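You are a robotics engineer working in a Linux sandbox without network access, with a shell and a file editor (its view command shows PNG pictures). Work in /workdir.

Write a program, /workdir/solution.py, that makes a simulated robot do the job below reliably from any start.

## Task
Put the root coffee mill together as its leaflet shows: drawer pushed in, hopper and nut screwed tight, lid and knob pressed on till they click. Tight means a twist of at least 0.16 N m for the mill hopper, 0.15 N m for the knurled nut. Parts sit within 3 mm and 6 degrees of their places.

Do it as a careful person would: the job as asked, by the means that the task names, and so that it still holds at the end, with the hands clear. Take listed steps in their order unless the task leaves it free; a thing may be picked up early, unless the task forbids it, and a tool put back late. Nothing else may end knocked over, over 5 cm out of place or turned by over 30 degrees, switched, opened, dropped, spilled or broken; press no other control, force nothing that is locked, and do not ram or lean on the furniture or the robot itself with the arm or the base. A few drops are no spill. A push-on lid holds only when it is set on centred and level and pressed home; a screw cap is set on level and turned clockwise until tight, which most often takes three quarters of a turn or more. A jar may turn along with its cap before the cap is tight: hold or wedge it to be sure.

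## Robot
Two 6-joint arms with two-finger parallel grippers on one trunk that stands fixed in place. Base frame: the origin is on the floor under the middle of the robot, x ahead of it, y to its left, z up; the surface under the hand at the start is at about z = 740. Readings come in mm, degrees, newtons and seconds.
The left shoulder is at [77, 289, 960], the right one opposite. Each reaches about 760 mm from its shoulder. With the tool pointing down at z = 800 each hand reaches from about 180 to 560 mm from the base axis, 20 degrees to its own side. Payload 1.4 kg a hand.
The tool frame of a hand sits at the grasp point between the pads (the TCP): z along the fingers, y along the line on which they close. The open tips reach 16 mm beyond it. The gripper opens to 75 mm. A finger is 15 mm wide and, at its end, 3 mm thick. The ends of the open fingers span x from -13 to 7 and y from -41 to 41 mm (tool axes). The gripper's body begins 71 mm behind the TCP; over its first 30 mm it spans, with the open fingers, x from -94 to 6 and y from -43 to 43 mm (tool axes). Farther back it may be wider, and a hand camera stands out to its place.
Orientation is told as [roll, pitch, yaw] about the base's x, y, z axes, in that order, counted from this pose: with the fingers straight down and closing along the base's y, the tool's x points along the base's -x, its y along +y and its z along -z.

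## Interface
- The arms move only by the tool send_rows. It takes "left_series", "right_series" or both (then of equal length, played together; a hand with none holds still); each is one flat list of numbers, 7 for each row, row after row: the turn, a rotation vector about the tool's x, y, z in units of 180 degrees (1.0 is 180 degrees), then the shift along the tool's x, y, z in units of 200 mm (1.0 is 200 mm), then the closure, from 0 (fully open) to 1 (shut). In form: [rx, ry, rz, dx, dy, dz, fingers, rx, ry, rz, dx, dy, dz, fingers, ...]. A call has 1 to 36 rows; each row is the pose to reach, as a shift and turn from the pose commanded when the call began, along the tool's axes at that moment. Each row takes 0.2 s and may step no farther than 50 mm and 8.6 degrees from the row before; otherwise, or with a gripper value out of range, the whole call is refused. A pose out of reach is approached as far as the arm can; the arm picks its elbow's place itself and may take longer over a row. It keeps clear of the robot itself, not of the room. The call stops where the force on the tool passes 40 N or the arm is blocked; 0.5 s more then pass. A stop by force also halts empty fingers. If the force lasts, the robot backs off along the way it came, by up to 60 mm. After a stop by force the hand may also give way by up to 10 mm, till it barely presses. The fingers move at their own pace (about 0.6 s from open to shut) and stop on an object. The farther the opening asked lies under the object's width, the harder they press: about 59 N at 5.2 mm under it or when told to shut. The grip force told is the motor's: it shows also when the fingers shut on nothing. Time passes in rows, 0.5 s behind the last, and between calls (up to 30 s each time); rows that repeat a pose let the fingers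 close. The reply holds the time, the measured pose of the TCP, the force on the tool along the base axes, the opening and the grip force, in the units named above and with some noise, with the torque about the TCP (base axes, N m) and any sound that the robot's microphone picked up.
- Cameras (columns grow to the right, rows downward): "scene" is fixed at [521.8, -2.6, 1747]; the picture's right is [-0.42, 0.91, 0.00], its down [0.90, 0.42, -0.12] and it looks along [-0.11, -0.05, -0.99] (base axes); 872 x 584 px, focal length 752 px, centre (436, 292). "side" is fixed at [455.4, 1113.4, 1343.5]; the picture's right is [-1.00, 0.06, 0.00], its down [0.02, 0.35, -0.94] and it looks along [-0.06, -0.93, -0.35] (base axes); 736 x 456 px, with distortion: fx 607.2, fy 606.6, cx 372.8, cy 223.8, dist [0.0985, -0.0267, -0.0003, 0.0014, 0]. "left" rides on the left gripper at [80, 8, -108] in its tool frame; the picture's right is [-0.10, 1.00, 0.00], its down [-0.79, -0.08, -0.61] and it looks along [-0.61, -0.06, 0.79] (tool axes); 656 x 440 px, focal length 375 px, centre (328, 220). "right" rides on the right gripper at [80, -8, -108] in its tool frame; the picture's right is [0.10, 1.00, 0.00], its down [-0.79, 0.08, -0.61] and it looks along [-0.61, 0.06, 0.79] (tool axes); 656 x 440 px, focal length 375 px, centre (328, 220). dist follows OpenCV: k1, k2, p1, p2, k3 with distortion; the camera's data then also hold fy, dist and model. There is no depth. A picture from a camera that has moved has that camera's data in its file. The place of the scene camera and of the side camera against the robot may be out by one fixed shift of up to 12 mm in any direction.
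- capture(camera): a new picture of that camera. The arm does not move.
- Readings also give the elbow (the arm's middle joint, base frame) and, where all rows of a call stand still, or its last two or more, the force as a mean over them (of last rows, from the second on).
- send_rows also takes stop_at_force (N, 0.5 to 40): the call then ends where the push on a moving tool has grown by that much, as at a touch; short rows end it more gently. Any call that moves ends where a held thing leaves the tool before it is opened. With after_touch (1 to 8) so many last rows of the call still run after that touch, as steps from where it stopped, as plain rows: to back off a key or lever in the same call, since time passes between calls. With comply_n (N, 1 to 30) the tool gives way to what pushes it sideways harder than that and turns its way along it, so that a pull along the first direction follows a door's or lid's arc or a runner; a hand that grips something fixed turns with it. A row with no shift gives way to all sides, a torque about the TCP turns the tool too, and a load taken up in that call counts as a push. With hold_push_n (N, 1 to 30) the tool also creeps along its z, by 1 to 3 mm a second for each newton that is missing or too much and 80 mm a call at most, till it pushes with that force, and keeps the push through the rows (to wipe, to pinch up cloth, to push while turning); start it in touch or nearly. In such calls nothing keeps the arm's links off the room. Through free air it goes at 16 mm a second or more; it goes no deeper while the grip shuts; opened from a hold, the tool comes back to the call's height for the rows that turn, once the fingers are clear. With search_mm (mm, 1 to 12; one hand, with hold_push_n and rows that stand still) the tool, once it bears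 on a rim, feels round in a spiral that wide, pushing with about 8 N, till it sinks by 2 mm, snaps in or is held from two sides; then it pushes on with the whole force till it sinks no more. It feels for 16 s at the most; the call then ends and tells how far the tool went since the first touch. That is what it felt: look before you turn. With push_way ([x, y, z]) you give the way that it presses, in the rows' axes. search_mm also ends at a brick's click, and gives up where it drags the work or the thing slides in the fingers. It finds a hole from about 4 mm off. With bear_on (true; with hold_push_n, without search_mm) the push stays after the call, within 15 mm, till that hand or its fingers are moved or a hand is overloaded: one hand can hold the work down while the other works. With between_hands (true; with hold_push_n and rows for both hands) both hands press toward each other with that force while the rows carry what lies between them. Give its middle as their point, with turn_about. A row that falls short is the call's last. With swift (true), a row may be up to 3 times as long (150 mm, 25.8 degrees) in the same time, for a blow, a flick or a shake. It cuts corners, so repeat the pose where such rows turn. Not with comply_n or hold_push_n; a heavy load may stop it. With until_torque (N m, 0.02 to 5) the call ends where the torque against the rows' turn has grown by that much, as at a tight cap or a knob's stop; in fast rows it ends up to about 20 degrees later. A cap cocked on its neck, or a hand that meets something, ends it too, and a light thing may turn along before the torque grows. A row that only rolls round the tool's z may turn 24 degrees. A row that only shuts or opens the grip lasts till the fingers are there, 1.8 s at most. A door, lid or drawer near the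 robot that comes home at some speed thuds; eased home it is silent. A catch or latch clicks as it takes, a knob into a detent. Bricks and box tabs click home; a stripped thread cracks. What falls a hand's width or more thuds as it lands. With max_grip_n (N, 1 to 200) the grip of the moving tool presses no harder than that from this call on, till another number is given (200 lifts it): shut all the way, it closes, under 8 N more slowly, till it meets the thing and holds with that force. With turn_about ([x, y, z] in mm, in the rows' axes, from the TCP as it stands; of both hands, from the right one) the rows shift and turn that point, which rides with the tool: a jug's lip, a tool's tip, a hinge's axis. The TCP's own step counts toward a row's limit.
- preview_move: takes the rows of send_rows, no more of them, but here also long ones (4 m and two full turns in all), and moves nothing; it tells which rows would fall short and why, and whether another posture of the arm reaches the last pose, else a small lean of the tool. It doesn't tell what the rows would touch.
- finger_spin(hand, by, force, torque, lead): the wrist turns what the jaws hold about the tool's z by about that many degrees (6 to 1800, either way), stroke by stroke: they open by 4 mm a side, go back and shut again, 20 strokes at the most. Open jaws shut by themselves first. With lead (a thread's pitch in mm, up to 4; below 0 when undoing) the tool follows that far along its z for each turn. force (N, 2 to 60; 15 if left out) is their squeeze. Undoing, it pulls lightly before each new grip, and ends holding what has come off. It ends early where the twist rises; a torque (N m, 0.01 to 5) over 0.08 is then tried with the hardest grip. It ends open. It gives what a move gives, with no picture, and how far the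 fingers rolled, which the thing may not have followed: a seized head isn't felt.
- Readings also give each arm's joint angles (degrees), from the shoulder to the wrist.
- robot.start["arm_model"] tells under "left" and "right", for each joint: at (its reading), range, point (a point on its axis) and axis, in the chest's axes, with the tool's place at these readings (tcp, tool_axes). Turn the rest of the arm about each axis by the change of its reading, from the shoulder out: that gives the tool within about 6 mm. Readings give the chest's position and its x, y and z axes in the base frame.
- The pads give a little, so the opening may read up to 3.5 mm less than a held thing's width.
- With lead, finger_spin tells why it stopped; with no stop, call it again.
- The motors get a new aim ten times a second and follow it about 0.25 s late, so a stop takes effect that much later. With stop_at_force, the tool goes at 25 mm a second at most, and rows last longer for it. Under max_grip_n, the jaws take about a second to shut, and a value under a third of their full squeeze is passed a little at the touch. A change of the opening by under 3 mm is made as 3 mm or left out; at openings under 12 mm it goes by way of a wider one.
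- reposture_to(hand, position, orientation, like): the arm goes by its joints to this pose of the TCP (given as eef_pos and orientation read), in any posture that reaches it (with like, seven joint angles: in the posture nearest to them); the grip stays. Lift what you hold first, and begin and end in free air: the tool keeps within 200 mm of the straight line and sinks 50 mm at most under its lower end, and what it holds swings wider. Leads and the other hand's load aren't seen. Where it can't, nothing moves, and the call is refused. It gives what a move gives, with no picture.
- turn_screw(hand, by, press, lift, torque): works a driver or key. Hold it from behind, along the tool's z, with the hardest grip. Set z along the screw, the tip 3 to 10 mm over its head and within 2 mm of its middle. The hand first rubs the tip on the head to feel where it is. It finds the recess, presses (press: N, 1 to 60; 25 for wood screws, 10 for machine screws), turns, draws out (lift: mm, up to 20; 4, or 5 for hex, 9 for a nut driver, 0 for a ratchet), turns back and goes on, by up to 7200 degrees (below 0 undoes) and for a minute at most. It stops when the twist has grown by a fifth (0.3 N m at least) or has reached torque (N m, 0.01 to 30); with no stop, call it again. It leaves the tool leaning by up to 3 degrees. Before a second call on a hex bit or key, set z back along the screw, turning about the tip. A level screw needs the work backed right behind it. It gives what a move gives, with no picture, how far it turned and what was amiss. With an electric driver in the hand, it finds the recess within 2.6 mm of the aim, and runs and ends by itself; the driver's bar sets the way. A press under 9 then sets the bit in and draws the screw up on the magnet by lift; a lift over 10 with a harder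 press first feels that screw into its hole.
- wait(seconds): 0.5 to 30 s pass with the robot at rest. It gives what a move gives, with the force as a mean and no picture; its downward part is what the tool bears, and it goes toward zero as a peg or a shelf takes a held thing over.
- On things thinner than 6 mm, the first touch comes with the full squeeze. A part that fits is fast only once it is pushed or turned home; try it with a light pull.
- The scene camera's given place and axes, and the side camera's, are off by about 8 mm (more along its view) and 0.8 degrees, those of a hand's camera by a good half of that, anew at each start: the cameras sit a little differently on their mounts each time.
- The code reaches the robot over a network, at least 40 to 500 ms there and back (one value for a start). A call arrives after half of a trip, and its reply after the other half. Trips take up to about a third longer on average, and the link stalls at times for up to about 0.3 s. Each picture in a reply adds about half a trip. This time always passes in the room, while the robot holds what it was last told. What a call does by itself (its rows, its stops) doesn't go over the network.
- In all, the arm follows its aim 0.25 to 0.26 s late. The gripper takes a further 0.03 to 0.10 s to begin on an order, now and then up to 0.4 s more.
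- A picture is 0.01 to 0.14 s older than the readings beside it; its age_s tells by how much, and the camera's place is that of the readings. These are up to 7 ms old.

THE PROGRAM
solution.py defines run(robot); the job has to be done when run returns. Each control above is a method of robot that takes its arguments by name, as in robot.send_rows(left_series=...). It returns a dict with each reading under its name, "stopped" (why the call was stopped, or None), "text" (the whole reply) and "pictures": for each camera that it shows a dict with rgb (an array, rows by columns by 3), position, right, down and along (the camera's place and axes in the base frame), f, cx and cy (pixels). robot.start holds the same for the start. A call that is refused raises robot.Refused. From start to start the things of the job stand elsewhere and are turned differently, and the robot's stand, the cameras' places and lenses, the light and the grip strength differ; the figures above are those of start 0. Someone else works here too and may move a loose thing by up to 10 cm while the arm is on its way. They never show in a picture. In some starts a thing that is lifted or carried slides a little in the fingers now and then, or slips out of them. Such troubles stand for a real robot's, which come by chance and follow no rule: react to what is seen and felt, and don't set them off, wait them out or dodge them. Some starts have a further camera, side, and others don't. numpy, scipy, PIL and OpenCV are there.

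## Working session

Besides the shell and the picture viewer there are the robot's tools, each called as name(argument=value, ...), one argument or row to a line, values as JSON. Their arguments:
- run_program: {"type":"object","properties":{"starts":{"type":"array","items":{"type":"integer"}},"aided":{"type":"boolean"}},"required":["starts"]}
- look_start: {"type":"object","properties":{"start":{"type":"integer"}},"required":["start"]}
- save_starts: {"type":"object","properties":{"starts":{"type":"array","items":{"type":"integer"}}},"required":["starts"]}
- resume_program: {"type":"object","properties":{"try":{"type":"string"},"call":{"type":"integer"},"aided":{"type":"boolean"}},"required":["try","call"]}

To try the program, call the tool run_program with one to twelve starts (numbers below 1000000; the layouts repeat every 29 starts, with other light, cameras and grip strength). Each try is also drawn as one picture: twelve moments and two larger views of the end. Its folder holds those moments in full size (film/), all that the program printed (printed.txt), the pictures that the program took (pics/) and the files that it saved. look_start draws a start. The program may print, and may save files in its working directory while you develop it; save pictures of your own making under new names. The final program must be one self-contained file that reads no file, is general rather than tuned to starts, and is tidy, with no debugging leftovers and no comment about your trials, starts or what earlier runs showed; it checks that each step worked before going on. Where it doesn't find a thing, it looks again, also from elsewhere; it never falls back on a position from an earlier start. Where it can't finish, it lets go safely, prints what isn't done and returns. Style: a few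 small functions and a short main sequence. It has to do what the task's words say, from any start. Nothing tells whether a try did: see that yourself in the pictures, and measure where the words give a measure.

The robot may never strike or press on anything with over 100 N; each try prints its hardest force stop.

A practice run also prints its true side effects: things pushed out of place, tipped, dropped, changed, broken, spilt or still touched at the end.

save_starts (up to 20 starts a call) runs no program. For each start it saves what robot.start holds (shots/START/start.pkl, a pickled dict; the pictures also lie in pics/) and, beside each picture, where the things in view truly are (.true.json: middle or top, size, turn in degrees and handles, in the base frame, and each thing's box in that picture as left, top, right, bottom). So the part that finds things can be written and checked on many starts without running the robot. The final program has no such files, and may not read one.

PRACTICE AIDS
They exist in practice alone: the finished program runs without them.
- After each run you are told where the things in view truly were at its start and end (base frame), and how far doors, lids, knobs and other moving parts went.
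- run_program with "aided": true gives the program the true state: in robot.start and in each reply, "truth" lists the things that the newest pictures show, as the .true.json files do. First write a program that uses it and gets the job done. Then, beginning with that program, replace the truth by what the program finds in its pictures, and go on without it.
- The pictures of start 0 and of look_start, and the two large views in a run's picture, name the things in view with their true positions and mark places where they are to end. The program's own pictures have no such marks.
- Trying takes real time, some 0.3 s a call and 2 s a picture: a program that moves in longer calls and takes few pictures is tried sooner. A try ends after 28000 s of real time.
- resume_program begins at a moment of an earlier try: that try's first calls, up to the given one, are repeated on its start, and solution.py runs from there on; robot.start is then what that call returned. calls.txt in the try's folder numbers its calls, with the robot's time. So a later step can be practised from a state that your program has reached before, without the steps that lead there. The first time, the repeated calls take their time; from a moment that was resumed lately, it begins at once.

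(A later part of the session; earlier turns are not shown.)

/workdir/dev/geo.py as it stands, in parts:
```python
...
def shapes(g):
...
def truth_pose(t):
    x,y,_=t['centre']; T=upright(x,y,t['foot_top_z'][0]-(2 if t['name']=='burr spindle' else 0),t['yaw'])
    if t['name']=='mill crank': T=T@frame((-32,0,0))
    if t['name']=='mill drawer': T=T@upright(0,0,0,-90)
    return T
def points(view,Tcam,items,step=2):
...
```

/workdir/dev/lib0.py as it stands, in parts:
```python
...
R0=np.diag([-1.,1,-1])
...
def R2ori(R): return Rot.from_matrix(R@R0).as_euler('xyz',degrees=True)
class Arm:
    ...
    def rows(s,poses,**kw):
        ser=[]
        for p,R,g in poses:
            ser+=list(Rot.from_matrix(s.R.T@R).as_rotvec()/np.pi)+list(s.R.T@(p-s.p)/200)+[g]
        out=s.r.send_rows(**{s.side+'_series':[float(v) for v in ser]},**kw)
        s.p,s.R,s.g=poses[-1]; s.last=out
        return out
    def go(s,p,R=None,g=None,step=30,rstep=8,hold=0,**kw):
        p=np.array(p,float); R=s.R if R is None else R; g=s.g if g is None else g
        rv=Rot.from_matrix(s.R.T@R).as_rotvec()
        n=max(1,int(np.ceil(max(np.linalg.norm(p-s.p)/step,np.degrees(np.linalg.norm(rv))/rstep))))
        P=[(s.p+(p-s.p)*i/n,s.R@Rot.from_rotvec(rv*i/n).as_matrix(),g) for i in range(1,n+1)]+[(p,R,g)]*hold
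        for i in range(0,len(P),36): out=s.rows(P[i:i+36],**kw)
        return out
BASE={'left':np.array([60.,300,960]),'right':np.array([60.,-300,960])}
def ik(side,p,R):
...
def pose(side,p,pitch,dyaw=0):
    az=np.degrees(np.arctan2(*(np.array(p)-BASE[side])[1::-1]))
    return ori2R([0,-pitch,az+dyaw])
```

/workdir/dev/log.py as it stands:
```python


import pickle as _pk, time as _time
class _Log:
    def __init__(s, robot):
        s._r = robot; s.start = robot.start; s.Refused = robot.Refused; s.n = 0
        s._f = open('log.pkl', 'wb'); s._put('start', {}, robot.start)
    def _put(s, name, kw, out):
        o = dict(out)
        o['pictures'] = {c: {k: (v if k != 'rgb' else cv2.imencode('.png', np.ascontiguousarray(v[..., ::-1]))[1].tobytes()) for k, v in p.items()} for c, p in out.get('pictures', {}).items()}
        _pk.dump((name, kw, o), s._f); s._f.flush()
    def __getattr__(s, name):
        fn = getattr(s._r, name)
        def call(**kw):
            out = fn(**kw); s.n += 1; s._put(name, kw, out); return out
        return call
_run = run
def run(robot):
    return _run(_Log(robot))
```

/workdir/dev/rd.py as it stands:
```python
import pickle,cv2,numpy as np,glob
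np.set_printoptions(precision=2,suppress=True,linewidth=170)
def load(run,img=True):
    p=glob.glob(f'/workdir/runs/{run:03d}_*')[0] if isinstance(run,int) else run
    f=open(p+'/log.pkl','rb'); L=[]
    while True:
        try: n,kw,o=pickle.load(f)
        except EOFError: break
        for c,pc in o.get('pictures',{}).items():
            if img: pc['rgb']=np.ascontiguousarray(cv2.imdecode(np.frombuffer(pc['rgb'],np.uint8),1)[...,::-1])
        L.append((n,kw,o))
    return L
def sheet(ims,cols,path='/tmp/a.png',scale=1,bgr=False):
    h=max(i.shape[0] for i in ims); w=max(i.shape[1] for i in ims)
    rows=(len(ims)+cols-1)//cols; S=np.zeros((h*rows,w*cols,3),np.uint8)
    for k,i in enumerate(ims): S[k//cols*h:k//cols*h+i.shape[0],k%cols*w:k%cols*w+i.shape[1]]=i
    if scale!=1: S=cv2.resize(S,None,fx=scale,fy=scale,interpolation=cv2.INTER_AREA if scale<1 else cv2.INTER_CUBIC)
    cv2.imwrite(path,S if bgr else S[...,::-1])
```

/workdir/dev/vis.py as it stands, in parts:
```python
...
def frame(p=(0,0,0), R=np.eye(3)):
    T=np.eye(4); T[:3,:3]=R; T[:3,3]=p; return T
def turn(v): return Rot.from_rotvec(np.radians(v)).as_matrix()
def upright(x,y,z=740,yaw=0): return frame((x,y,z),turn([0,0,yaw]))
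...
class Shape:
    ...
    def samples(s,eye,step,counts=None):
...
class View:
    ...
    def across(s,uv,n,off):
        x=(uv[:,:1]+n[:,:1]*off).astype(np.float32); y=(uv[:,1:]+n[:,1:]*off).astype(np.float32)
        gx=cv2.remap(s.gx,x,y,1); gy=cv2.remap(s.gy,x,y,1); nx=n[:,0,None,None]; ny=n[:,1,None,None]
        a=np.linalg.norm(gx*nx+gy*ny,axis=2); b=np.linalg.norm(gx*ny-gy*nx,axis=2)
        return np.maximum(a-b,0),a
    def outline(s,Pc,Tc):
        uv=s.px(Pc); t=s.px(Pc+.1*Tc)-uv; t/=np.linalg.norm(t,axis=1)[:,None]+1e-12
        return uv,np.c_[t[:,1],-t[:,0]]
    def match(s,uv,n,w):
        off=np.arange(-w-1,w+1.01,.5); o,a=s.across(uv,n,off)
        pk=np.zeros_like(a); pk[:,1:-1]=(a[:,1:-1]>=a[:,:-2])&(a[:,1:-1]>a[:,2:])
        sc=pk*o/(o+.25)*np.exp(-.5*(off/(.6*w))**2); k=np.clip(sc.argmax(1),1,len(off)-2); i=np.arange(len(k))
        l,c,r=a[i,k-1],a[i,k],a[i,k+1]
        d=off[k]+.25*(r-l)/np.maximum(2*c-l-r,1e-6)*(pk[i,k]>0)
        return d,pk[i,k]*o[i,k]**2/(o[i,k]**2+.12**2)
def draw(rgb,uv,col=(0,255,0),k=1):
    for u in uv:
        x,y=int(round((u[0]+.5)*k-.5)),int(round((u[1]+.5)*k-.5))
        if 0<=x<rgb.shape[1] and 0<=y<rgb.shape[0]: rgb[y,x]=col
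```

View /tmp/a.png

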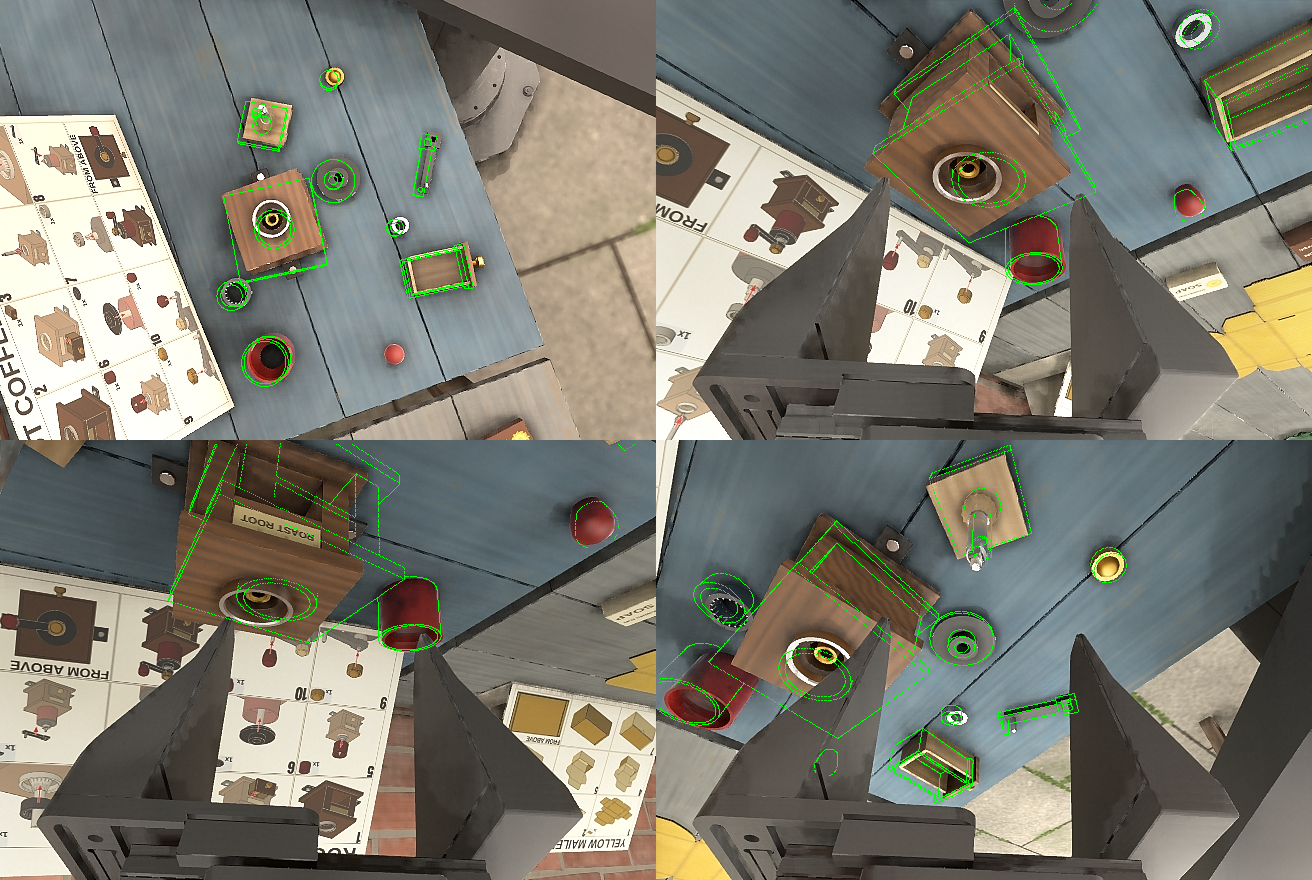

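```bash
cd /workdir; cat > dev/ba.py <<'E'
import sys; sys.path.insert(0,'/workdir/dev')
from rd import *; from geo import *
def finger_mask(side,shape=(440,656)):
    m=np.zeros(shape,np.uint8)
    a=np.array([[232,165],[244,190],[228,350],[335,355],[335,400],[402,400],[405,200],[420,182],[440,195],[475,260],[598,372],[555,440],[50,440],[22,372],[65,305],[170,232]])
    if side=='left': a[:,0]=656-a[:,0]
    cv2.fillPoly(m,[a],1); return m>0
def nudge(T,d,c):  # rotate (deg) about world point c, shift
    R=turn(d[3:]); return frame(c-R@c+d[:3],R)@T
def coarse(v,Tcam,items,mask,rng=22):
    pts=points(v,Tcam,items,3); W=np.vstack([p[0] for p in pts]); Tn=np.vstack([p[1] for p in pts])
    best=None
    for roll in(-2,-1,0,1,2):
        T=Tcam@frame(R=turn([0,0,roll]))
        uv,n=v.outline(put(inv(T),W),Tn@T[:3,:3]); k=~mask[np.clip(uv[:,1].astype(int),0,mask.shape[0]-1),np.clip(uv[:,0].astype(int),0,mask.shape[1]-1)]; uv,n=uv[k],n[k]
        for dx in range(-rng,rng+1,2):
            for dy in range(-rng,rng+1,2):
                o,_=v.across(uv+[dx,dy],n,np.array([-1.,0,1])); o=o.max(1); s=(o/(o+.2)).mean()
                if best is None or s>best[0]: best=(s,T,dx,dy)
    s,T,dx,dy=best
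    return T@frame(R=turn(np.degrees([dy/v.f,-dx/v.f,0])))
def bundle(views,cams,masks,poses,g,free,sched,prior_pos,gsig=1.5):
    names=list(poses); g0=dict(g); p0={n:T.copy() for n,T in poses.items()}
    for w in sched:
        S=shapes(g); Sd=[shapes({**g,k:g[k]+.01}) for k in free]
        nv=len(views); N=6*nv+3*len(names)+len(free); H=np.zeros((N,N)); b=np.zeros(N); rms=[]
        for i,v in enumerate(views):
            Tc=cams[i]; Ti=inv(Tc); c=Tc[:3,3]; e=[]
            for j,(n,(W,Tn,C,keep)) in enumerate(zip(names,points(v,Tc,[(S[n],poses[n]) for n in names],2))):
                if len(W)<3: continue
                uv,nn=v.outline(put(Ti,W),Tn@Tc[:3,:3]); d,wt=v.match(uv,nn,w)
                wt=wt*~masks[i][uv[:,1].astype(int),uv[:,0].astype(int)]/(1+(d/max(.5,w/4))**2)**1.5
                wt=wt*min(1,(200/np.linalg.norm(W.mean(0)-c)))
                Jm=np.zeros((len(W),N)); f=lambda W2,Tinv=Ti:((v.px(put(Tinv,W2))-uv)*nn).sum(1)/.01
                for k in range(6): Jm[:,6*i+k]=f(W,inv(nudge(Tc,np.eye(6)[k]*.01,c)))
                for m,k in enumerate((0,1,5)): Jm[:,6*nv+3*j+m]=f(put(nudge(np.eye(4),np.eye(6)[k]*.01,poses[n][:3,3]),W))
                eye=put(inv(poses[n]),c)
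                for m,s2 in enumerate(Sd):
                    if np.array_equal(s2[n].boxes,S[n].boxes) and np.array_equal(s2[n].rings,S[n].rings) and np.array_equal(s2[n].lines,S[n].lines): continue
                    Jm[:,6*nv+3*len(names)+m]=f(put(poses[n],s2[n].samples(eye,2,C)[0][keep]))
                H+=Jm.T@(Jm*wt[:,None]); b+=Jm.T@(wt*d); e.append(np.c_[d,wt])
            e=np.vstack(e); rms.append(np.sqrt((e[:,0]**2*e[:,1]).sum()/e[:,1].sum()))
            H[6*i:6*i+6,6*i:6*i+6]+=np.diag([.05]*3+[.5]*3)
        for j,n in enumerate(names):
            k=6*nv+3*j; pw=np.array([prior_pos,prior_pos,20.]) if n!='mill' else np.array([.01,.01,.01])
            dy=Rot.from_matrix(p0[n][:3,:3]@poses[n][:3,:3].T).as_rotvec(degrees=True)[2]
            H[k:k+3,k:k+3]+=np.diag(pw); b[k:k+3]+=pw*np.r_[(p0[n]-poses[n])[:2,3],dy]
        k=6*nv+3*len(names); H[k:,k:]+=np.eye(len(free))/gsig**2
        x=np.linalg.solve(H,b)
        for i in range(nv): cams[i]=nudge(cams[i],x[6*i:6*i+6],cams[i][:3,3])
        for j,n in enumerate(names):
            d=x[6*nv+3*j:][:3]; poses[n]=nudge(poses[n],np.array([d[0],d[1],0,0,0,d[2]]),poses[n][:3,3])
        for m,kk in enumerate(free): g[kk]+=x[k+m]
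    return np.array(rms)
def overlay(v,Tc,S,poses,k=1,step=1):
    im=cv2.resize(v.rgb,None,fx=k,fy=k,interpolation=cv2.INTER_CUBIC)
    for W,*_ in points(v,Tc,[(S[n],T) for n,T in poses.items()],step): draw(im,v.px(put(inv(Tc),W)),k=k)
    return im
E
cat > /tmp/t.py <<'E'
import sys; sys.path.insert(0,'/workdir/dev')
from ba import *
L=load(5); g=dict(G); S=shapes(g)
TR={t['name']:truth_pose(t) for t in L[0][2]['truth'] if t['name'] in S}
TR['mill']=upright(487,-104,740,127)
P=[o['pictures']['right'] for n,k,o in L[1:] if 'right' in o['pictures']]
P=[P[i] for i in range(18) if i not in(0,10,11)]+[L[0][2]['pictures']['right']]
views=[View(p) for p in P]+[View(L[-2][2]['pictures']['scene'])]
masks=[finger_mask('right')]*len(P)+[np.zeros((584,872),bool)]
cams=[coarse(v,v.T,[(S[n],T) for n,T in TR.items()],m) for v,m in zip(views,masks)]
print(bundle(views,cams,masks,TR,g,[],[8,8,6,6,4,4],30))
fixed=['hop_r','hop_h','lid_r','bl_w','dr_fw']
free=[k for k in g if k not in fixed+['br','bi','bt']]
print(bundle(views,cams,masks,TR,g,free,[8,8,8,6,6,6,4,4,4,3,3,3,2,2,2],30))
print({k:round(float(v),1) for k,v in g.items()})
print(TR['mill'])
pickle.dump((g,TR,cams),open('/tmp/ba0.pkl','wb'))
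S=shapes(g)
for v,c in zip(views,cams): print(c[:3,3]-v.T[:3,3],Rot.from_matrix(c[:3,:3]@v.T[:3,:3].T).as_rotvec(degrees=True))
sheet([overlay(views[i],cams[i],S,TR,2)[:560,150:1100] for i in (14,13,1,3)],2)
E
time python3 /tmp/t.py
```

```text
[0.84 0.74 0.8  0.78 0.73 0.66 0.75 0.69 0.71 0.53 0.72 0.63 0.79 0.75 0.77 0.64 0.58]
[0.38 0.32 0.44 0.38 0.41 0.37 0.34 0.33 0.43 0.25 0.33 0.36 0.33 0.43 0.41 0.34 0.35]
{'tw': 53.0, 'td': 54.2, 'tz': 81.3, 'tt': 7.7, 'bw': 52.9, 'bd': 54.9, 'bz': 7.8, 'ww': 42.9, 'wd': 45.8, 'ow': 24.5, 'oz': 42.7, 'cr': 23.6, 'ci': 19.8, 'cz': 89.6, 'br': 8.0, 'bi': 4.2, 'bt': 74.0, 'lw': 24.1, 'lz0': 48.1, 'lz1': 66.0, 'lid_r': 29.0, 'lid_z0': 3.1, 'lid_z1': 9.2, 'lid_hub': 12.9, 'lid_hole': 6.0, 'lid_h': 18.0, 'lid_sk': 25.0, 'sp_r': 11.2, 'sp_i': 6.8, 'sp_h': 9.1, 'nut_r': 12.2, 'nut_h': 12.1, 'hop_r': 29.0, 'hop_i': 26.0, 'hop_h': 50.0, 'bur_r': 18.9, 'bur_i': 14.8, 'bur_h': 17.0, 'cr_w': 9.8, 'cr_h': 7.5, 'cr_q': 4.1, 'cr_aw': 6.6, 'cr_ah': 7.4, 'cr_a0': 0.4, 'cr_l': 74.7, 'cr_px': 66.0, 'cr_pr': 2.7, 'cr_pz': 25.3, 'dr_w': 24.8, 'dr_b': -48.3, 'dr_f': 26.1, 'dr_h': 29.9, 'dr_t': 3.4, 'dr_fw': 29.0, 'dr_f1': 32.0, 'dr_fh': 35.8, 'bl_w': 28.0, 'bl_h': 16.7, 's_r': 5.8, 's_z': 86.9, 's_q': 3.5, 's_qz': 95.6, 's_tr': 3.4, 's_tz': 102.5, 's_cr': 13.6, 's_cz': 28.7, 's_cr1': 4.3, 'k0': 8.5, 'k1': 11.3, 'k2': 12.3, 'k3': 12.0, 'k4': 9.4, 'k5': 2.5}
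[[  -0.63   -0.77    0.    486.91]
 [   0.77   -0.63    0.   -107.33]
 [   0.      0.      1.    740.  ]
 [   0.      0.      0.      1.  ]]
[-6.52 -1.84 -4.25] [ 1.21  0.59 -1.63]
[-8.29 -5.06  2.69] [ 0.41 -0.41 -2.23]
[-0.51 -2.65 -0.18] [ 0.4   1.42 -2.06]
[-3.45 -2.91 -1.91] [ 0.45  0.91 -0.75]
[ 4.04 -0.38  2.98] [-0.43  2.27 -0.82]
[-6.35  3.9  -7.23] [-0.02  0.15 -2.45]
[-9.62  1.48 -4.3 ] [ 0.63 -0.08 -1.86]
[-9.8   1.67 -5.58] [ 0.95  0.3  -1.63]
[-5.32  3.34 -5.56] [-1.06  0.63 -0.71]
[-8.11 -1.59 -2.63] [ 1.52  0.73 -1.34]
[-4.53 -2.76  2.52] [ 0.82  0.93 -1.61]
[-4.28 -3.58 -1.02] [ 1.72 -0.42 -0.23]
[-5.3  -6.66  0.72] [ 0.31  0.71 -1.73]
[-4.15 -2.38  1.47] [ 2.29 -0.17 -0.94]
[-7.55  0.38  2.  ] [ 1.28 -0.24 -1.94]
[-8.62  1.9   0.75] [ 0.9  -0.55 -2.38]
[-7.04 -5.34  1.92] [ 0.06 -0.77  0.28]
real	0m51.986s
user	1m31.276s
sys	0m0.208s
```

View /tmp/a.png

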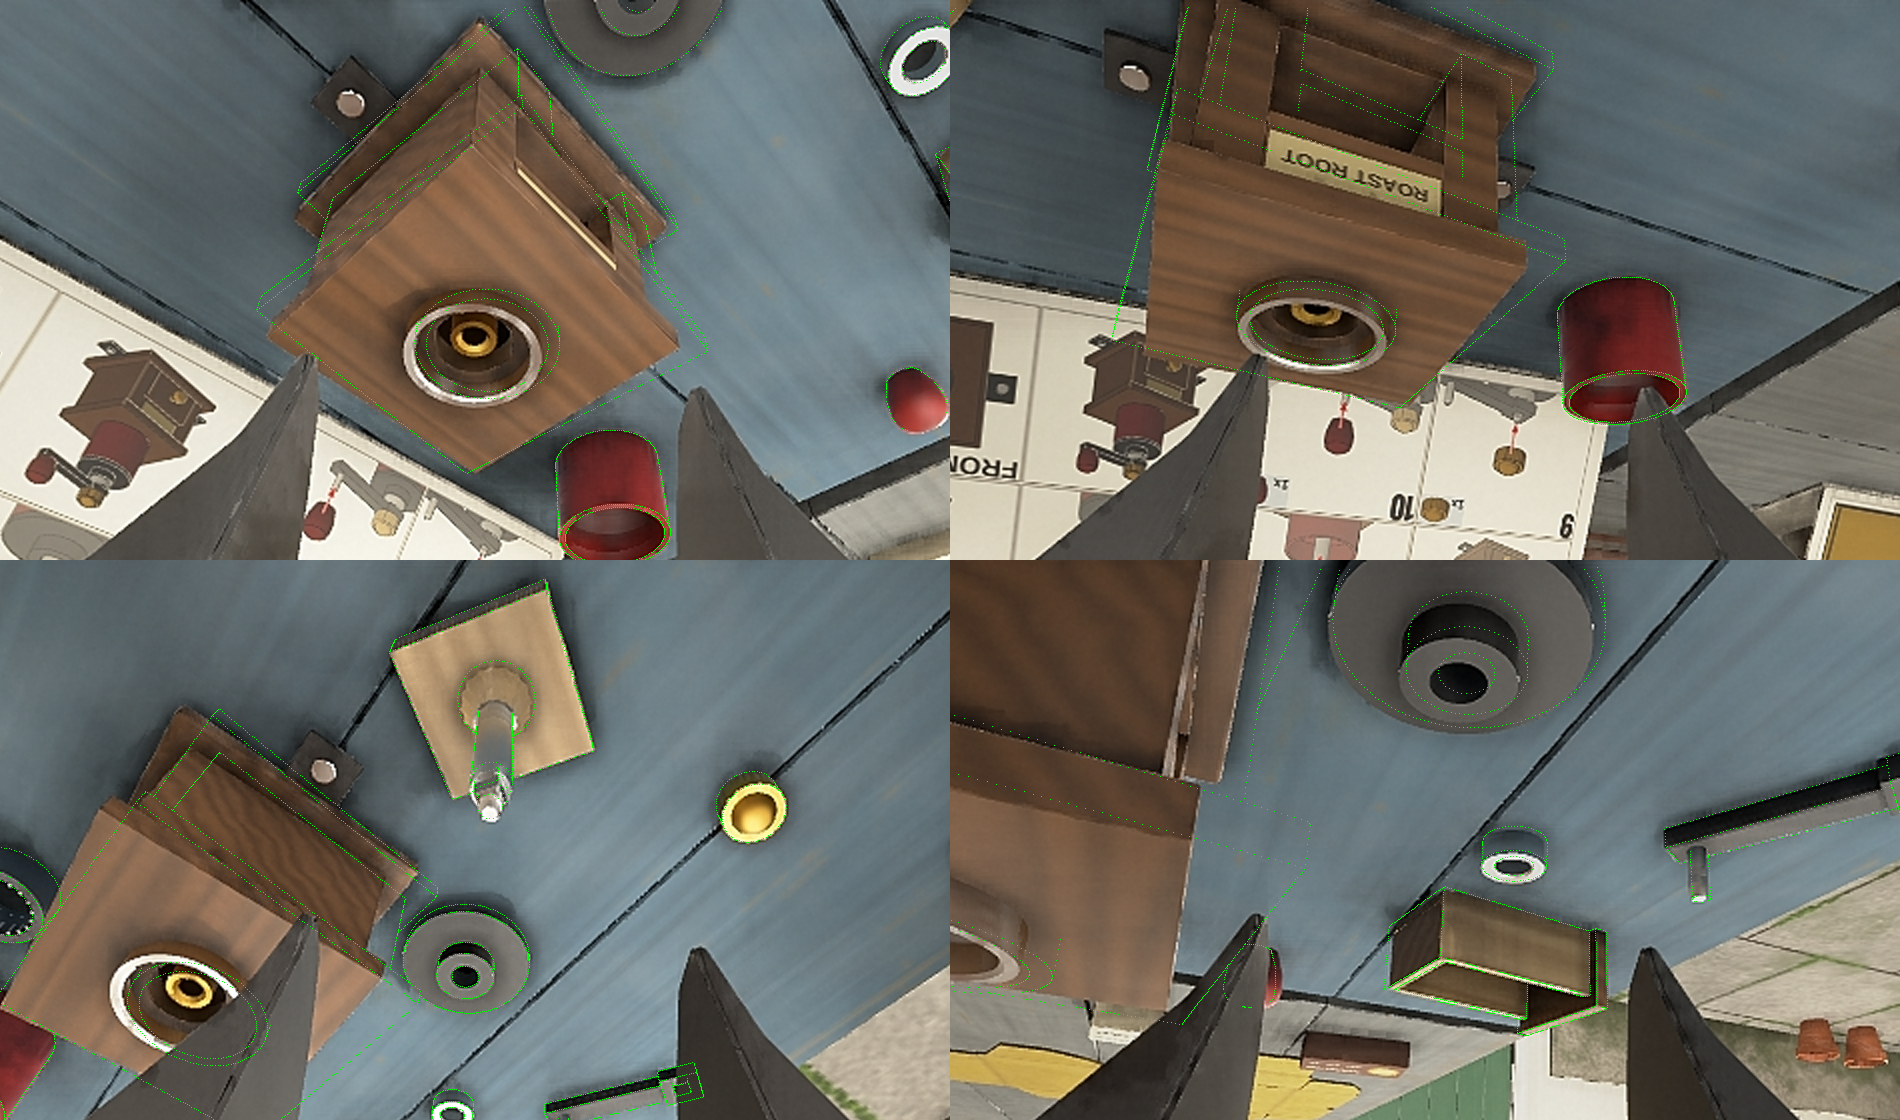

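```bash
cd /workdir; cat > /tmp/t2.py <<'E'
import sys; sys.path.insert(0,'/workdir/dev')
from ba import *
g,TR,cams=pickle.load(open('/tmp/ba0.pkl','rb'))
def ray(c,u,ox,oy):
    d=c[:3,:3]@[((u[0]-ox+150)/2-328)/374.7,((u[1]-oy)/2-220)/374.7,1]; return c[:3,3],d/np.linalg.norm(d)
def tri(rs):
    A=sum(np.eye(3)-np.outer(d,d) for o,d in rs); b=sum((np.eye(3)-np.outer(d,d))@o for o,d in rs); return np.linalg.solve(A,b)
X=[]
for a,b,c in (((474,140),(1157,168),(385,977)),((678,348),(1527,270),None),((473,470),(1432,402),(3,1010)),((268,337),(1146,357),(108,808)),((473,355),(1312,332),(177,1007))):
    rs=[ray(cams[14],a,0,0),ray(cams[13],b,950,0)]+([ray(cams[1],c,0,560)] if c else [])
    X.append(tri(rs)); print(X[-1])
print([np.linalg.norm(X[i]-X[(i+1)%4]) for i in range(4)], np.degrees(np.arctan2(*(X[0]+X[1]-X[2]-X[3])[1::-1])))
E
python3 /tmp/t2.py
```

```text
[ 421.06 -112.05  822.19]
[491.4  -42.76 822.62]
[ 567.88 -108.31  816.18]
[ 491.97 -180.91  820.58]
[ 492.34 -112.08  827.87]
[np.float64(98.73347111207627), np.float64(100.9340699477432), np.float64(105.13273669001994), np.float64(98.8616478665133)] 137.6372052471852
```

```bash
cd /workdir; cat > /tmp/t.py <<'E'
import sys; sys.path.insert(0,'/workdir/dev')
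from ba import *
L=load(5); g,TR,_=pickle.load(open('/tmp/ba0.pkl','rb'))
g.update(tw=49,td=50,bw=49,bd=50,ww=41,wd=42,tz=82,cz=90,lid_z0=5,lid_z1=8,lid_hub=12)
S=shapes(g)
TR={t['name']:truth_pose(t) for t in L[0][2]['truth'] if t['name'] in S}
TR['mill']=upright(492,-112,740,135)
P=[o['pictures']['right'] for n,k,o in L[1:] if 'right' in o['pictures']]
P=[P[i] for i in range(18) if i not in(0,10,11)]+[L[0][2]['pictures']['right']]
views=[View(p) for p in P]+[View(L[-2][2]['pictures']['scene'])]
masks=[finger_mask('right')]*len(P)+[np.zeros((584,872),bool)]
cams=[coarse(v,v.T,[(S[n],T) for n,T in TR.items()],m) for v,m in zip(views,masks)]
print(bundle(views,cams,masks,TR,g,[],[12,12,8,8,6,6,4,4],30))
fixed=['hop_r','hop_h','lid_r','bl_w','dr_fw']
free=[k for k in g if k not in fixed+['br','bi','bt']]
print(bundle(views,cams,masks,TR,g,free,[8,8,8,6,6,6,4,4,4,3,3,3,2,2,2],30))
print({k:round(float(v),1) for k,v in g.items()})
print(TR['mill'])
pickle.dump((g,TR,cams),open('/tmp/ba1.pkl','wb'))
S=shapes(g)
for v,c in zip(views,cams): print(c[:3,3]-v.T[:3,3],Rot.from_matrix(c[:3,:3]@v.T[:3,:3].T).as_rotvec(degrees=True))
sheet([overlay(views[i],cams[i],S,TR,2)[:500,150:950] for i in (14,13,1,3)],2)
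E
OMP_NUM_THREADS=1 python3 /tmp/t.py
```

```text
[0.72 0.52 0.83 0.61 0.72 0.66 0.53 0.63 0.67 0.42 0.55 0.61 0.54 0.71 0.79 0.57 0.53]
[0.26 0.26 0.45 0.28 0.42 0.36 0.28 0.27 0.33 0.22 0.27 0.26 0.25 0.29 0.27 0.28 0.29]
{'tw': 50.0, 'td': 49.9, 'tz': 79.7, 'tt': 9.6, 'bw': 53.6, 'bd': 53.2, 'bz': 7.8, 'ww': 43.8, 'wd': 44.0, 'ow': 26.1, 'oz': 45.1, 'cr': 23.1, 'ci': 19.2, 'cz': 87.8, 'br': 8.0, 'bi': 4.2, 'bt': 74.0, 'lw': 25.4, 'lz0': 45.7, 'lz1': 66.0, 'lid_r': 29.0, 'lid_z0': 4.9, 'lid_z1': 8.8, 'lid_hub': 13.0, 'lid_hole': 6.3, 'lid_h': 17.8, 'lid_sk': 25.0, 'sp_r': 11.1, 'sp_i': 7.0, 'sp_h': 9.0, 'nut_r': 12.4, 'nut_h': 10.8, 'hop_r': 29.0, 'hop_i': 26.1, 'hop_h': 50.0, 'bur_r': 18.9, 'bur_i': 14.9, 'bur_h': 16.8, 'cr_w': 9.9, 'cr_h': 7.8, 'cr_q': 3.8, 'cr_aw': 6.1, 'cr_ah': 7.3, 'cr_a0': 0.2, 'cr_l': 73.9, 'cr_px': 65.3, 'cr_pr': 3.1, 'cr_pz': 24.1, 'dr_w': 25.1, 'dr_b': -48.7, 'dr_f': 25.7, 'dr_h': 29.8, 'dr_t': 3.6, 'dr_fw': 29.0, 'dr_f1': 31.7, 'dr_fh': 35.8, 'bl_w': 28.0, 'bl_h': 16.6, 's_r': 6.0, 's_z': 90.8, 's_q': 3.5, 's_qz': 96.9, 's_tr': 3.3, 's_tz': 99.9, 's_cr': 14.0, 's_cz': 30.1, 's_cr1': 6.2, 'k0': 8.6, 'k1': 11.4, 'k2': 12.2, 'k3': 11.8, 'k4': 7.7, 'k5': -0.2}
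[[  -0.71   -0.71    0.    493.09]
 [   0.71   -0.71    0.   -111.01]
 [   0.      0.      1.    740.  ]
 [   0.      0.      0.      1.  ]]
[-9.98 -3.91 -1.74] [ 0.98  0.65 -1.74]
[-7.89 -6.04  2.02] [ 0.55 -0.37 -2.17]
[ 0.23 -1.98  4.46] [-0.4   2.03 -2.14]
[-8.43 -5.71 -1.26] [ 0.56  0.81 -1.53]
[-0.16 -4.88  0.34] [ 0.7   1.59 -1.14]
[-11.41   4.17  -6.66] [-0.23 -0.34 -3.2 ]
[-9.84 -2.62 -0.45] [ 0.61  0.39 -1.79]
[-9.92 -3.75 -2.32] [ 0.93  0.81 -1.24]
[-7.52 -4.78 -1.11] [ 0.48  1.47 -1.34]
[-9.84 -0.45 -1.81] [ 1.29  0.65 -1.68]
[-9.12 -1.42  0.22] [ 0.92  0.21 -2.09]
[-5.38  4.84 -1.46] [ 1.55 -0.57 -1.93]
[-7.97 -6.42  0.48] [ 0.32  0.42 -1.98]
[-5.34  4.96 -0.68] [ 1.6  -0.56 -1.88]
[-8.27  3.48  1.17] [ 0.93 -0.43 -2.18]
[-8.62  3.64  2.34] [ 0.63 -0.49 -2.43]
[ 2.66 -6.21  0.43] [ 0.11 -0.21  0.26]
```

View /tmp/a.png

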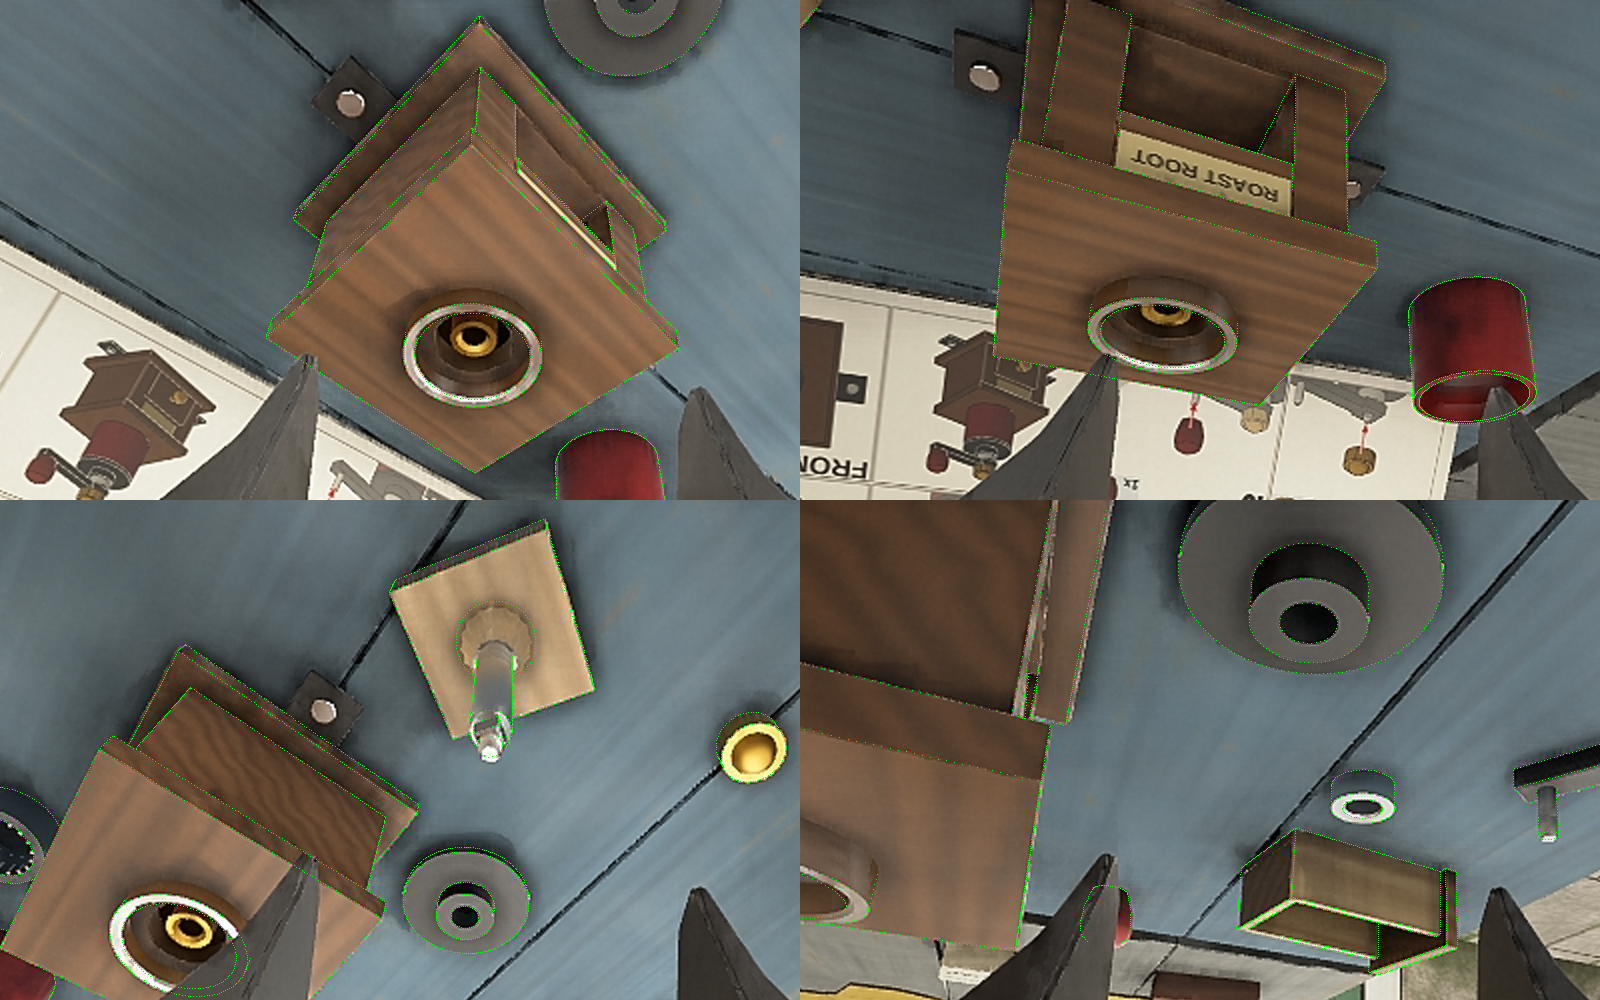

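```bash
cd /workdir; cat >> dev/lib0.py <<'E'
def fk(side,q):
    a=np.radians(q); rz=lambda t:Rot.from_rotvec([0,0,t]).as_matrix(); ry=lambda t:Rot.from_rotvec([0,t,0]).as_matrix(); rx=lambda t:Rot.from_rotvec([t,0,0]).as_matrix()
    R=rz(a[0]); p=BASE[side]+R@[20,0,0]
    R=R@ry(a[1]); p=p+R@[0,0,264]
    R=R@ry(a[2]-np.pi/2); p=p+R@[245,0,60]
    R=R@ry(a[3]-np.pi/2); p=p+R@[0,0,-74.1]
    R=R@rx(a[4])@rz(-a[5])@R0
    return p+R@[44,0,166.2],R
def readq(o,side):
    j=np.array(o[side+'_joint angles'])[[0,1,3,4,5,6]]
    return j*[1,1,1,1,-1,1]+[0,0,0,0,90,0] if side=='right' else j*[-1,1,1,1,1,-1]-[0,0,0,0,90,0]
E
python3 - <<'E'
import sys; sys.path.insert(0,'/workdir/dev')
from lib0 import *
from rd import *
L=load(5,False)
for n,k,o in L[::12]:
  if 'right_eef_pos' in o:
    for s in('left','right'):
        q=readq(o,s); p,R=fk(s,q); print(p-o[s+'_eef_pos'],R2ori(R)-o[s+'_orientation'],ik(s,p,R)-q)
E
cat dev/lib0.py > solution.py; cat >> solution.py <<'E'
def run(robot):
    a=Arm(robot,'right')
    p=np.array([490,-100,900.]); R=pose('right',p,12,-20)
    a.go([a.p[0],a.p[1],950]); a.go(p,R,hold=2)
    q0=ik('right',p,R); print(q0)
    amp=np.array([2,2,-2,5,5,5.])
    for s in [0,.2,.4,.6,.8,1,.8,.6,.4,.2,0,-.2,-.4,-.6,-.8,-1,-.8,-.6,-.4,-.2,0,.2,.4,.4,.4]:
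        q=q0+amp*s; p,R=fk('right',q)
        o=a.rows([(p,R,0)]*2); robot.capture(camera='right')
        print(s,np.round(readq(o,'right')-q,2),o['right_contact_force'],o['right_ft_torque'])
    o=robot.wait(seconds=10); print(np.round(readq(o,'right')-q,2)); robot.capture(camera='right')
    for g in (.25,.5,.75,1,0):
        o=a.rows([(p,R,g)]*3); print(g,o['right_finger_gap'],o['right_grip_force']); robot.capture(camera='right')
E
cat dev/log.py >> solution.py
```

```text
[-0.08 -0.35 -0.35] [ 0.01  0.05 -0.  ] [ 0.  0. -0.  0.  0.  0.]
[-0.05 -0.09  0.01] [-0.01 -0.03  0.09] [ 0.  0. -0.  0. -0.  0.]
[ 0.08 -0.14  0.04] [-0.06 -0.05 -0.  ] [ 0.  0. -0.  0. -0. -0.]
[-0.54 -0.07 -0.19] [0.07 0.06 0.  ] [ 0. -0. -0.  0. -0. -0.]
[ 0.14 -0.23 -0.33] [-0.06  0.05 -0.1 ] [ 0. -0. -0.  0.  0.  0.]
[-0.16  0.17  0.06] [ 0.06 -0.    0.1 ] [ 0. -0. -0.  0.  0. -0.]
[0.14 0.23 0.12] [ 0.05 -0.02 -0.  ] [ 0.  0. -0.  0.  0.  0.]
[-0.08 -0.55 -0.45] [-0.07  0.1   0.02] [ 0. -0. -0.  0. -0.  0.]
[-0.04  0.24  0.19] [ 0.1 -0.1 -0. ] [ 0.  0. -0.  0.  0.  0.]
[0.14 0.01 0.03] [-0.14 -0.01  0.04] [ 0. -0. -0.  0. -0.  0.]
[-0.02 -0.07 -0.34] [-0.04  0.03  0.  ] [ 0.  0. -0.  0. -0. -0.]
[-0.29  0.25 -0.35] [-0.01  0.06  0.06] [ 0.  0. -0.  0. -0.  0.]
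[ 0.21  0.04 -0.06] [ 0.02 -0.05  0.1 ] [ 0.  0. -0.  0.  0. -0.]
[ 0.03  0.3  -0.12] [ 0.1  -0.01 -0.08] [ 0. -0. -0.  0. -0.  0.]
```

run_program(
  starts=[0],
)

```text
start 0: the program ran to its end; ended at 50 s after 64 calls; force stops 0; side effects: none; picture: runs/006_start0/film.png
truly, at the start (base frame, mm): mill drawer middle [452.0, 117.0, 758.0], turned -143.0 degrees; burr spindle middle [376.0, -180.0, 794.0], turned -166.0 degrees; ring burr middle [597.0, -118.0, 748.0], turned 80.0 degrees; spacer ring middle [425.0, 39.0, 744.0], turned -42.0 degrees; mill crank middle [332.0, 39.0, 753.0], turned 14.0 degrees; mill hopper middle [651.0, -40.0, 765.0], turned -172.0 degrees; hopper lid middle [403.0, -62.0, 749.0], turned -170.0 degrees; knurled nut middle [280.0, -126.0, 748.0], turned 88.0 degrees; crank knob middle [581.0, 102.0, 754.0], turned -159.0 degrees; spindle block middle [376.0, -180.0, 748.0], turned -166.0 degrees; roof peg middle [181.0, -380.0, 760.0], turned -135.0 degrees; peg block middle [164.0, -397.0, 751.0], turned -135.0 degrees; coffee mill leaflet middle [665.0, -279.0, 873.0], turned -131.0 degrees; vent cowl middle [206.0, -475.0, 755.0], turned -135.0 degrees; root coffee carton middle [627.0, 278.0, 750.0], turned -38.0 degrees
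truly, at the end (base frame, mm): mill drawer middle [452.0, 117.0, 758.0], turned -143.0 degrees; burr spindle middle [376.0, -180.0, 794.0], turned -166.0 degrees; ring burr middle [597.0, -118.0, 748.0], turned 80.0 degrees; spacer ring middle [425.0, 39.0, 744.0], turned -42.0 degrees; mill crank middle [332.0, 39.0, 753.0], turned 14.0 degrees; mill hopper middle [651.0, -40.0, 765.0], turned -172.0 degrees; hopper lid middle [403.0, -62.0, 749.0], turned -170.0 degrees; knurled nut middle [280.0, -126.0, 748.0], turned 88.0 degrees; crank knob middle [581.0, 102.0, 754.0], turned -159.0 degrees; spindle block middle [376.0, -180.0, 748.0], turned -166.0 degrees; coffee mill leaflet middle [665.0, -279.0, 873.0], turned -131.0 degrees; wrapped soap middle [733.0, 179.0, 749.0], turned -50.0 degrees; root coffee carton middle [627.0, 278.0, 750.0], turned -38.0 degrees; roof peg middle [181.0, -380.0, 760.0], turned -135.0 degrees
[24.59914816 47.78620584 54.38501827 66.50938704 -4.01014573 19.25766532]
0 [ 0.3  -0.99  0.71 -0.41  0.71  0.44] [-11.2, -4.0, -3.3] [0.08, -0.05, 0.02]
0.2 [ 0.   -1.39  1.01 -1.11 -0.09 -0.36] [-7.6, -3.1, -0.9] [0.01, -0.06, 0.01]
0.4 [-0.2  -0.99  0.61 -0.51 -0.59 -0.66] [-11.4, -6.2, -1.9] [-0.03, -0.11, 0.03]
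0.6 [-0.1  -1.09  0.81 -0.41 -0.89 -0.36] [-10.5, -6.2, -2.6] [-0.02, -0.1, 0.03]
0.8 [-0.1  -1.19  0.91 -0.71 -0.69 -0.56] [-10.4, -5.6, -2.0] [-0.04, -0.11, 0.02]
1 [-0.2  -0.89  0.11 -0.11 -0.79 -0.56] [-11.9, -5.8, -2.1] [-0.06, -0.09, 0.05]
0.8 [ 0.   -0.49 -0.19  0.89  0.11  0.34] [-7.2, -3.2, 0.0] [-0.02, 0.04, -0.04]
0.6 [ 0.3  -0.09 -0.59  0.69  0.81  0.54] [2.6, 2.3, 0.9] [0.06, 0.14, -0.06]
0.4 [ 0.4   0.21 -0.19  0.49  0.61  0.54] [4.8, 3.9, 2.1] [0.01, 0.1, -0.03]
0.2 [ 0.3   0.61 -0.49  0.69  1.01  0.44] [3.7, 3.0, 0.7] [0.05, 0.1, -0.06]
0 [ 0.3   1.01 -0.79  0.89  0.71  0.74] [8.2, 4.6, 2.6] [0.07, 0.12, -0.03]
-0.2 [ 0.4   1.31 -0.19  0.39  0.61  0.54] [10.3, 5.8, 1.4] [0.04, 0.12, -0.04]
-0.4 [ 0.2   1.71 -0.59  1.19  0.91  0.54] [4.8, 2.4, -0.3] [0.06, 0.12, -0.05]
-0.6 [ 0.3   1.81 -0.69  0.89  0.91  0.54] [9.9, 5.6, 1.5] [0.06, 0.13, -0.02]
-0.8 [ 0.4   2.01 -0.99  1.09  0.61  0.74] [9.9, 6.1, 1.3] [0.06, 0.12, -0.02]
-1 [ 0.3   2.01 -0.89  1.09  0.81  0.44] [10.1, 5.9, 1.3] [0.08, 0.13, -0.04]
-0.8 [ 0.    1.61 -0.49  0.09 -0.09 -0.36] [6.1, 1.6, 0.6] [-0.02, 0.0, 0.06]
-0.6 [-0.2   1.21 -0.09 -0.81 -0.49 -0.56] [5.3, 1.5, -1.5] [-0.07, -0.13, 0.02]
-0.4 [-0.3   0.81  0.21 -0.71 -0.79 -0.56] [0.4, -0.5, -1.4] [-0.05, -0.11, 0.03]
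-0.2 [-0.3   0.41  0.51 -0.31 -0.59 -0.46] [-6.2, -2.7, -2.3] [-0.03, -0.06, 0.04]
0 [-0.2   0.01  0.81 -0.71 -0.89 -0.36] [-6.7, -3.5, -2.1] [-0.05, -0.1, 0.0]
0.2 [-0.3  -0.39  1.01 -0.91 -0.79 -0.26] [-4.9, -2.6, -2.3] [-0.05, -0.09, 0.02]
0.4 [-0.4  -0.69  0.71 -0.81 -0.59 -0.76] [-6.4, -3.2, -2.1] [-0.02, -0.13, 0.02]
0.4 [-0.4  -0.69  0.71 -0.81 -0.59 -0.66] [-5.3, -3.6, -1.5] [-0.05, -0.11, 0.05]
0.4 [-0.4  -0.69  0.71 -0.81 -0.59 -0.66] [-6.1, -4.0, -1.4] [-0.06, -0.07, 0.04]
[-0.3  -0.69  0.61 -0.71 -0.49 -0.66]
0.25 55.9 0.0
0.5 38.0 0.1
0.75 19.0 0.0
1 0.0 45.2
0 74.9 0.1
```

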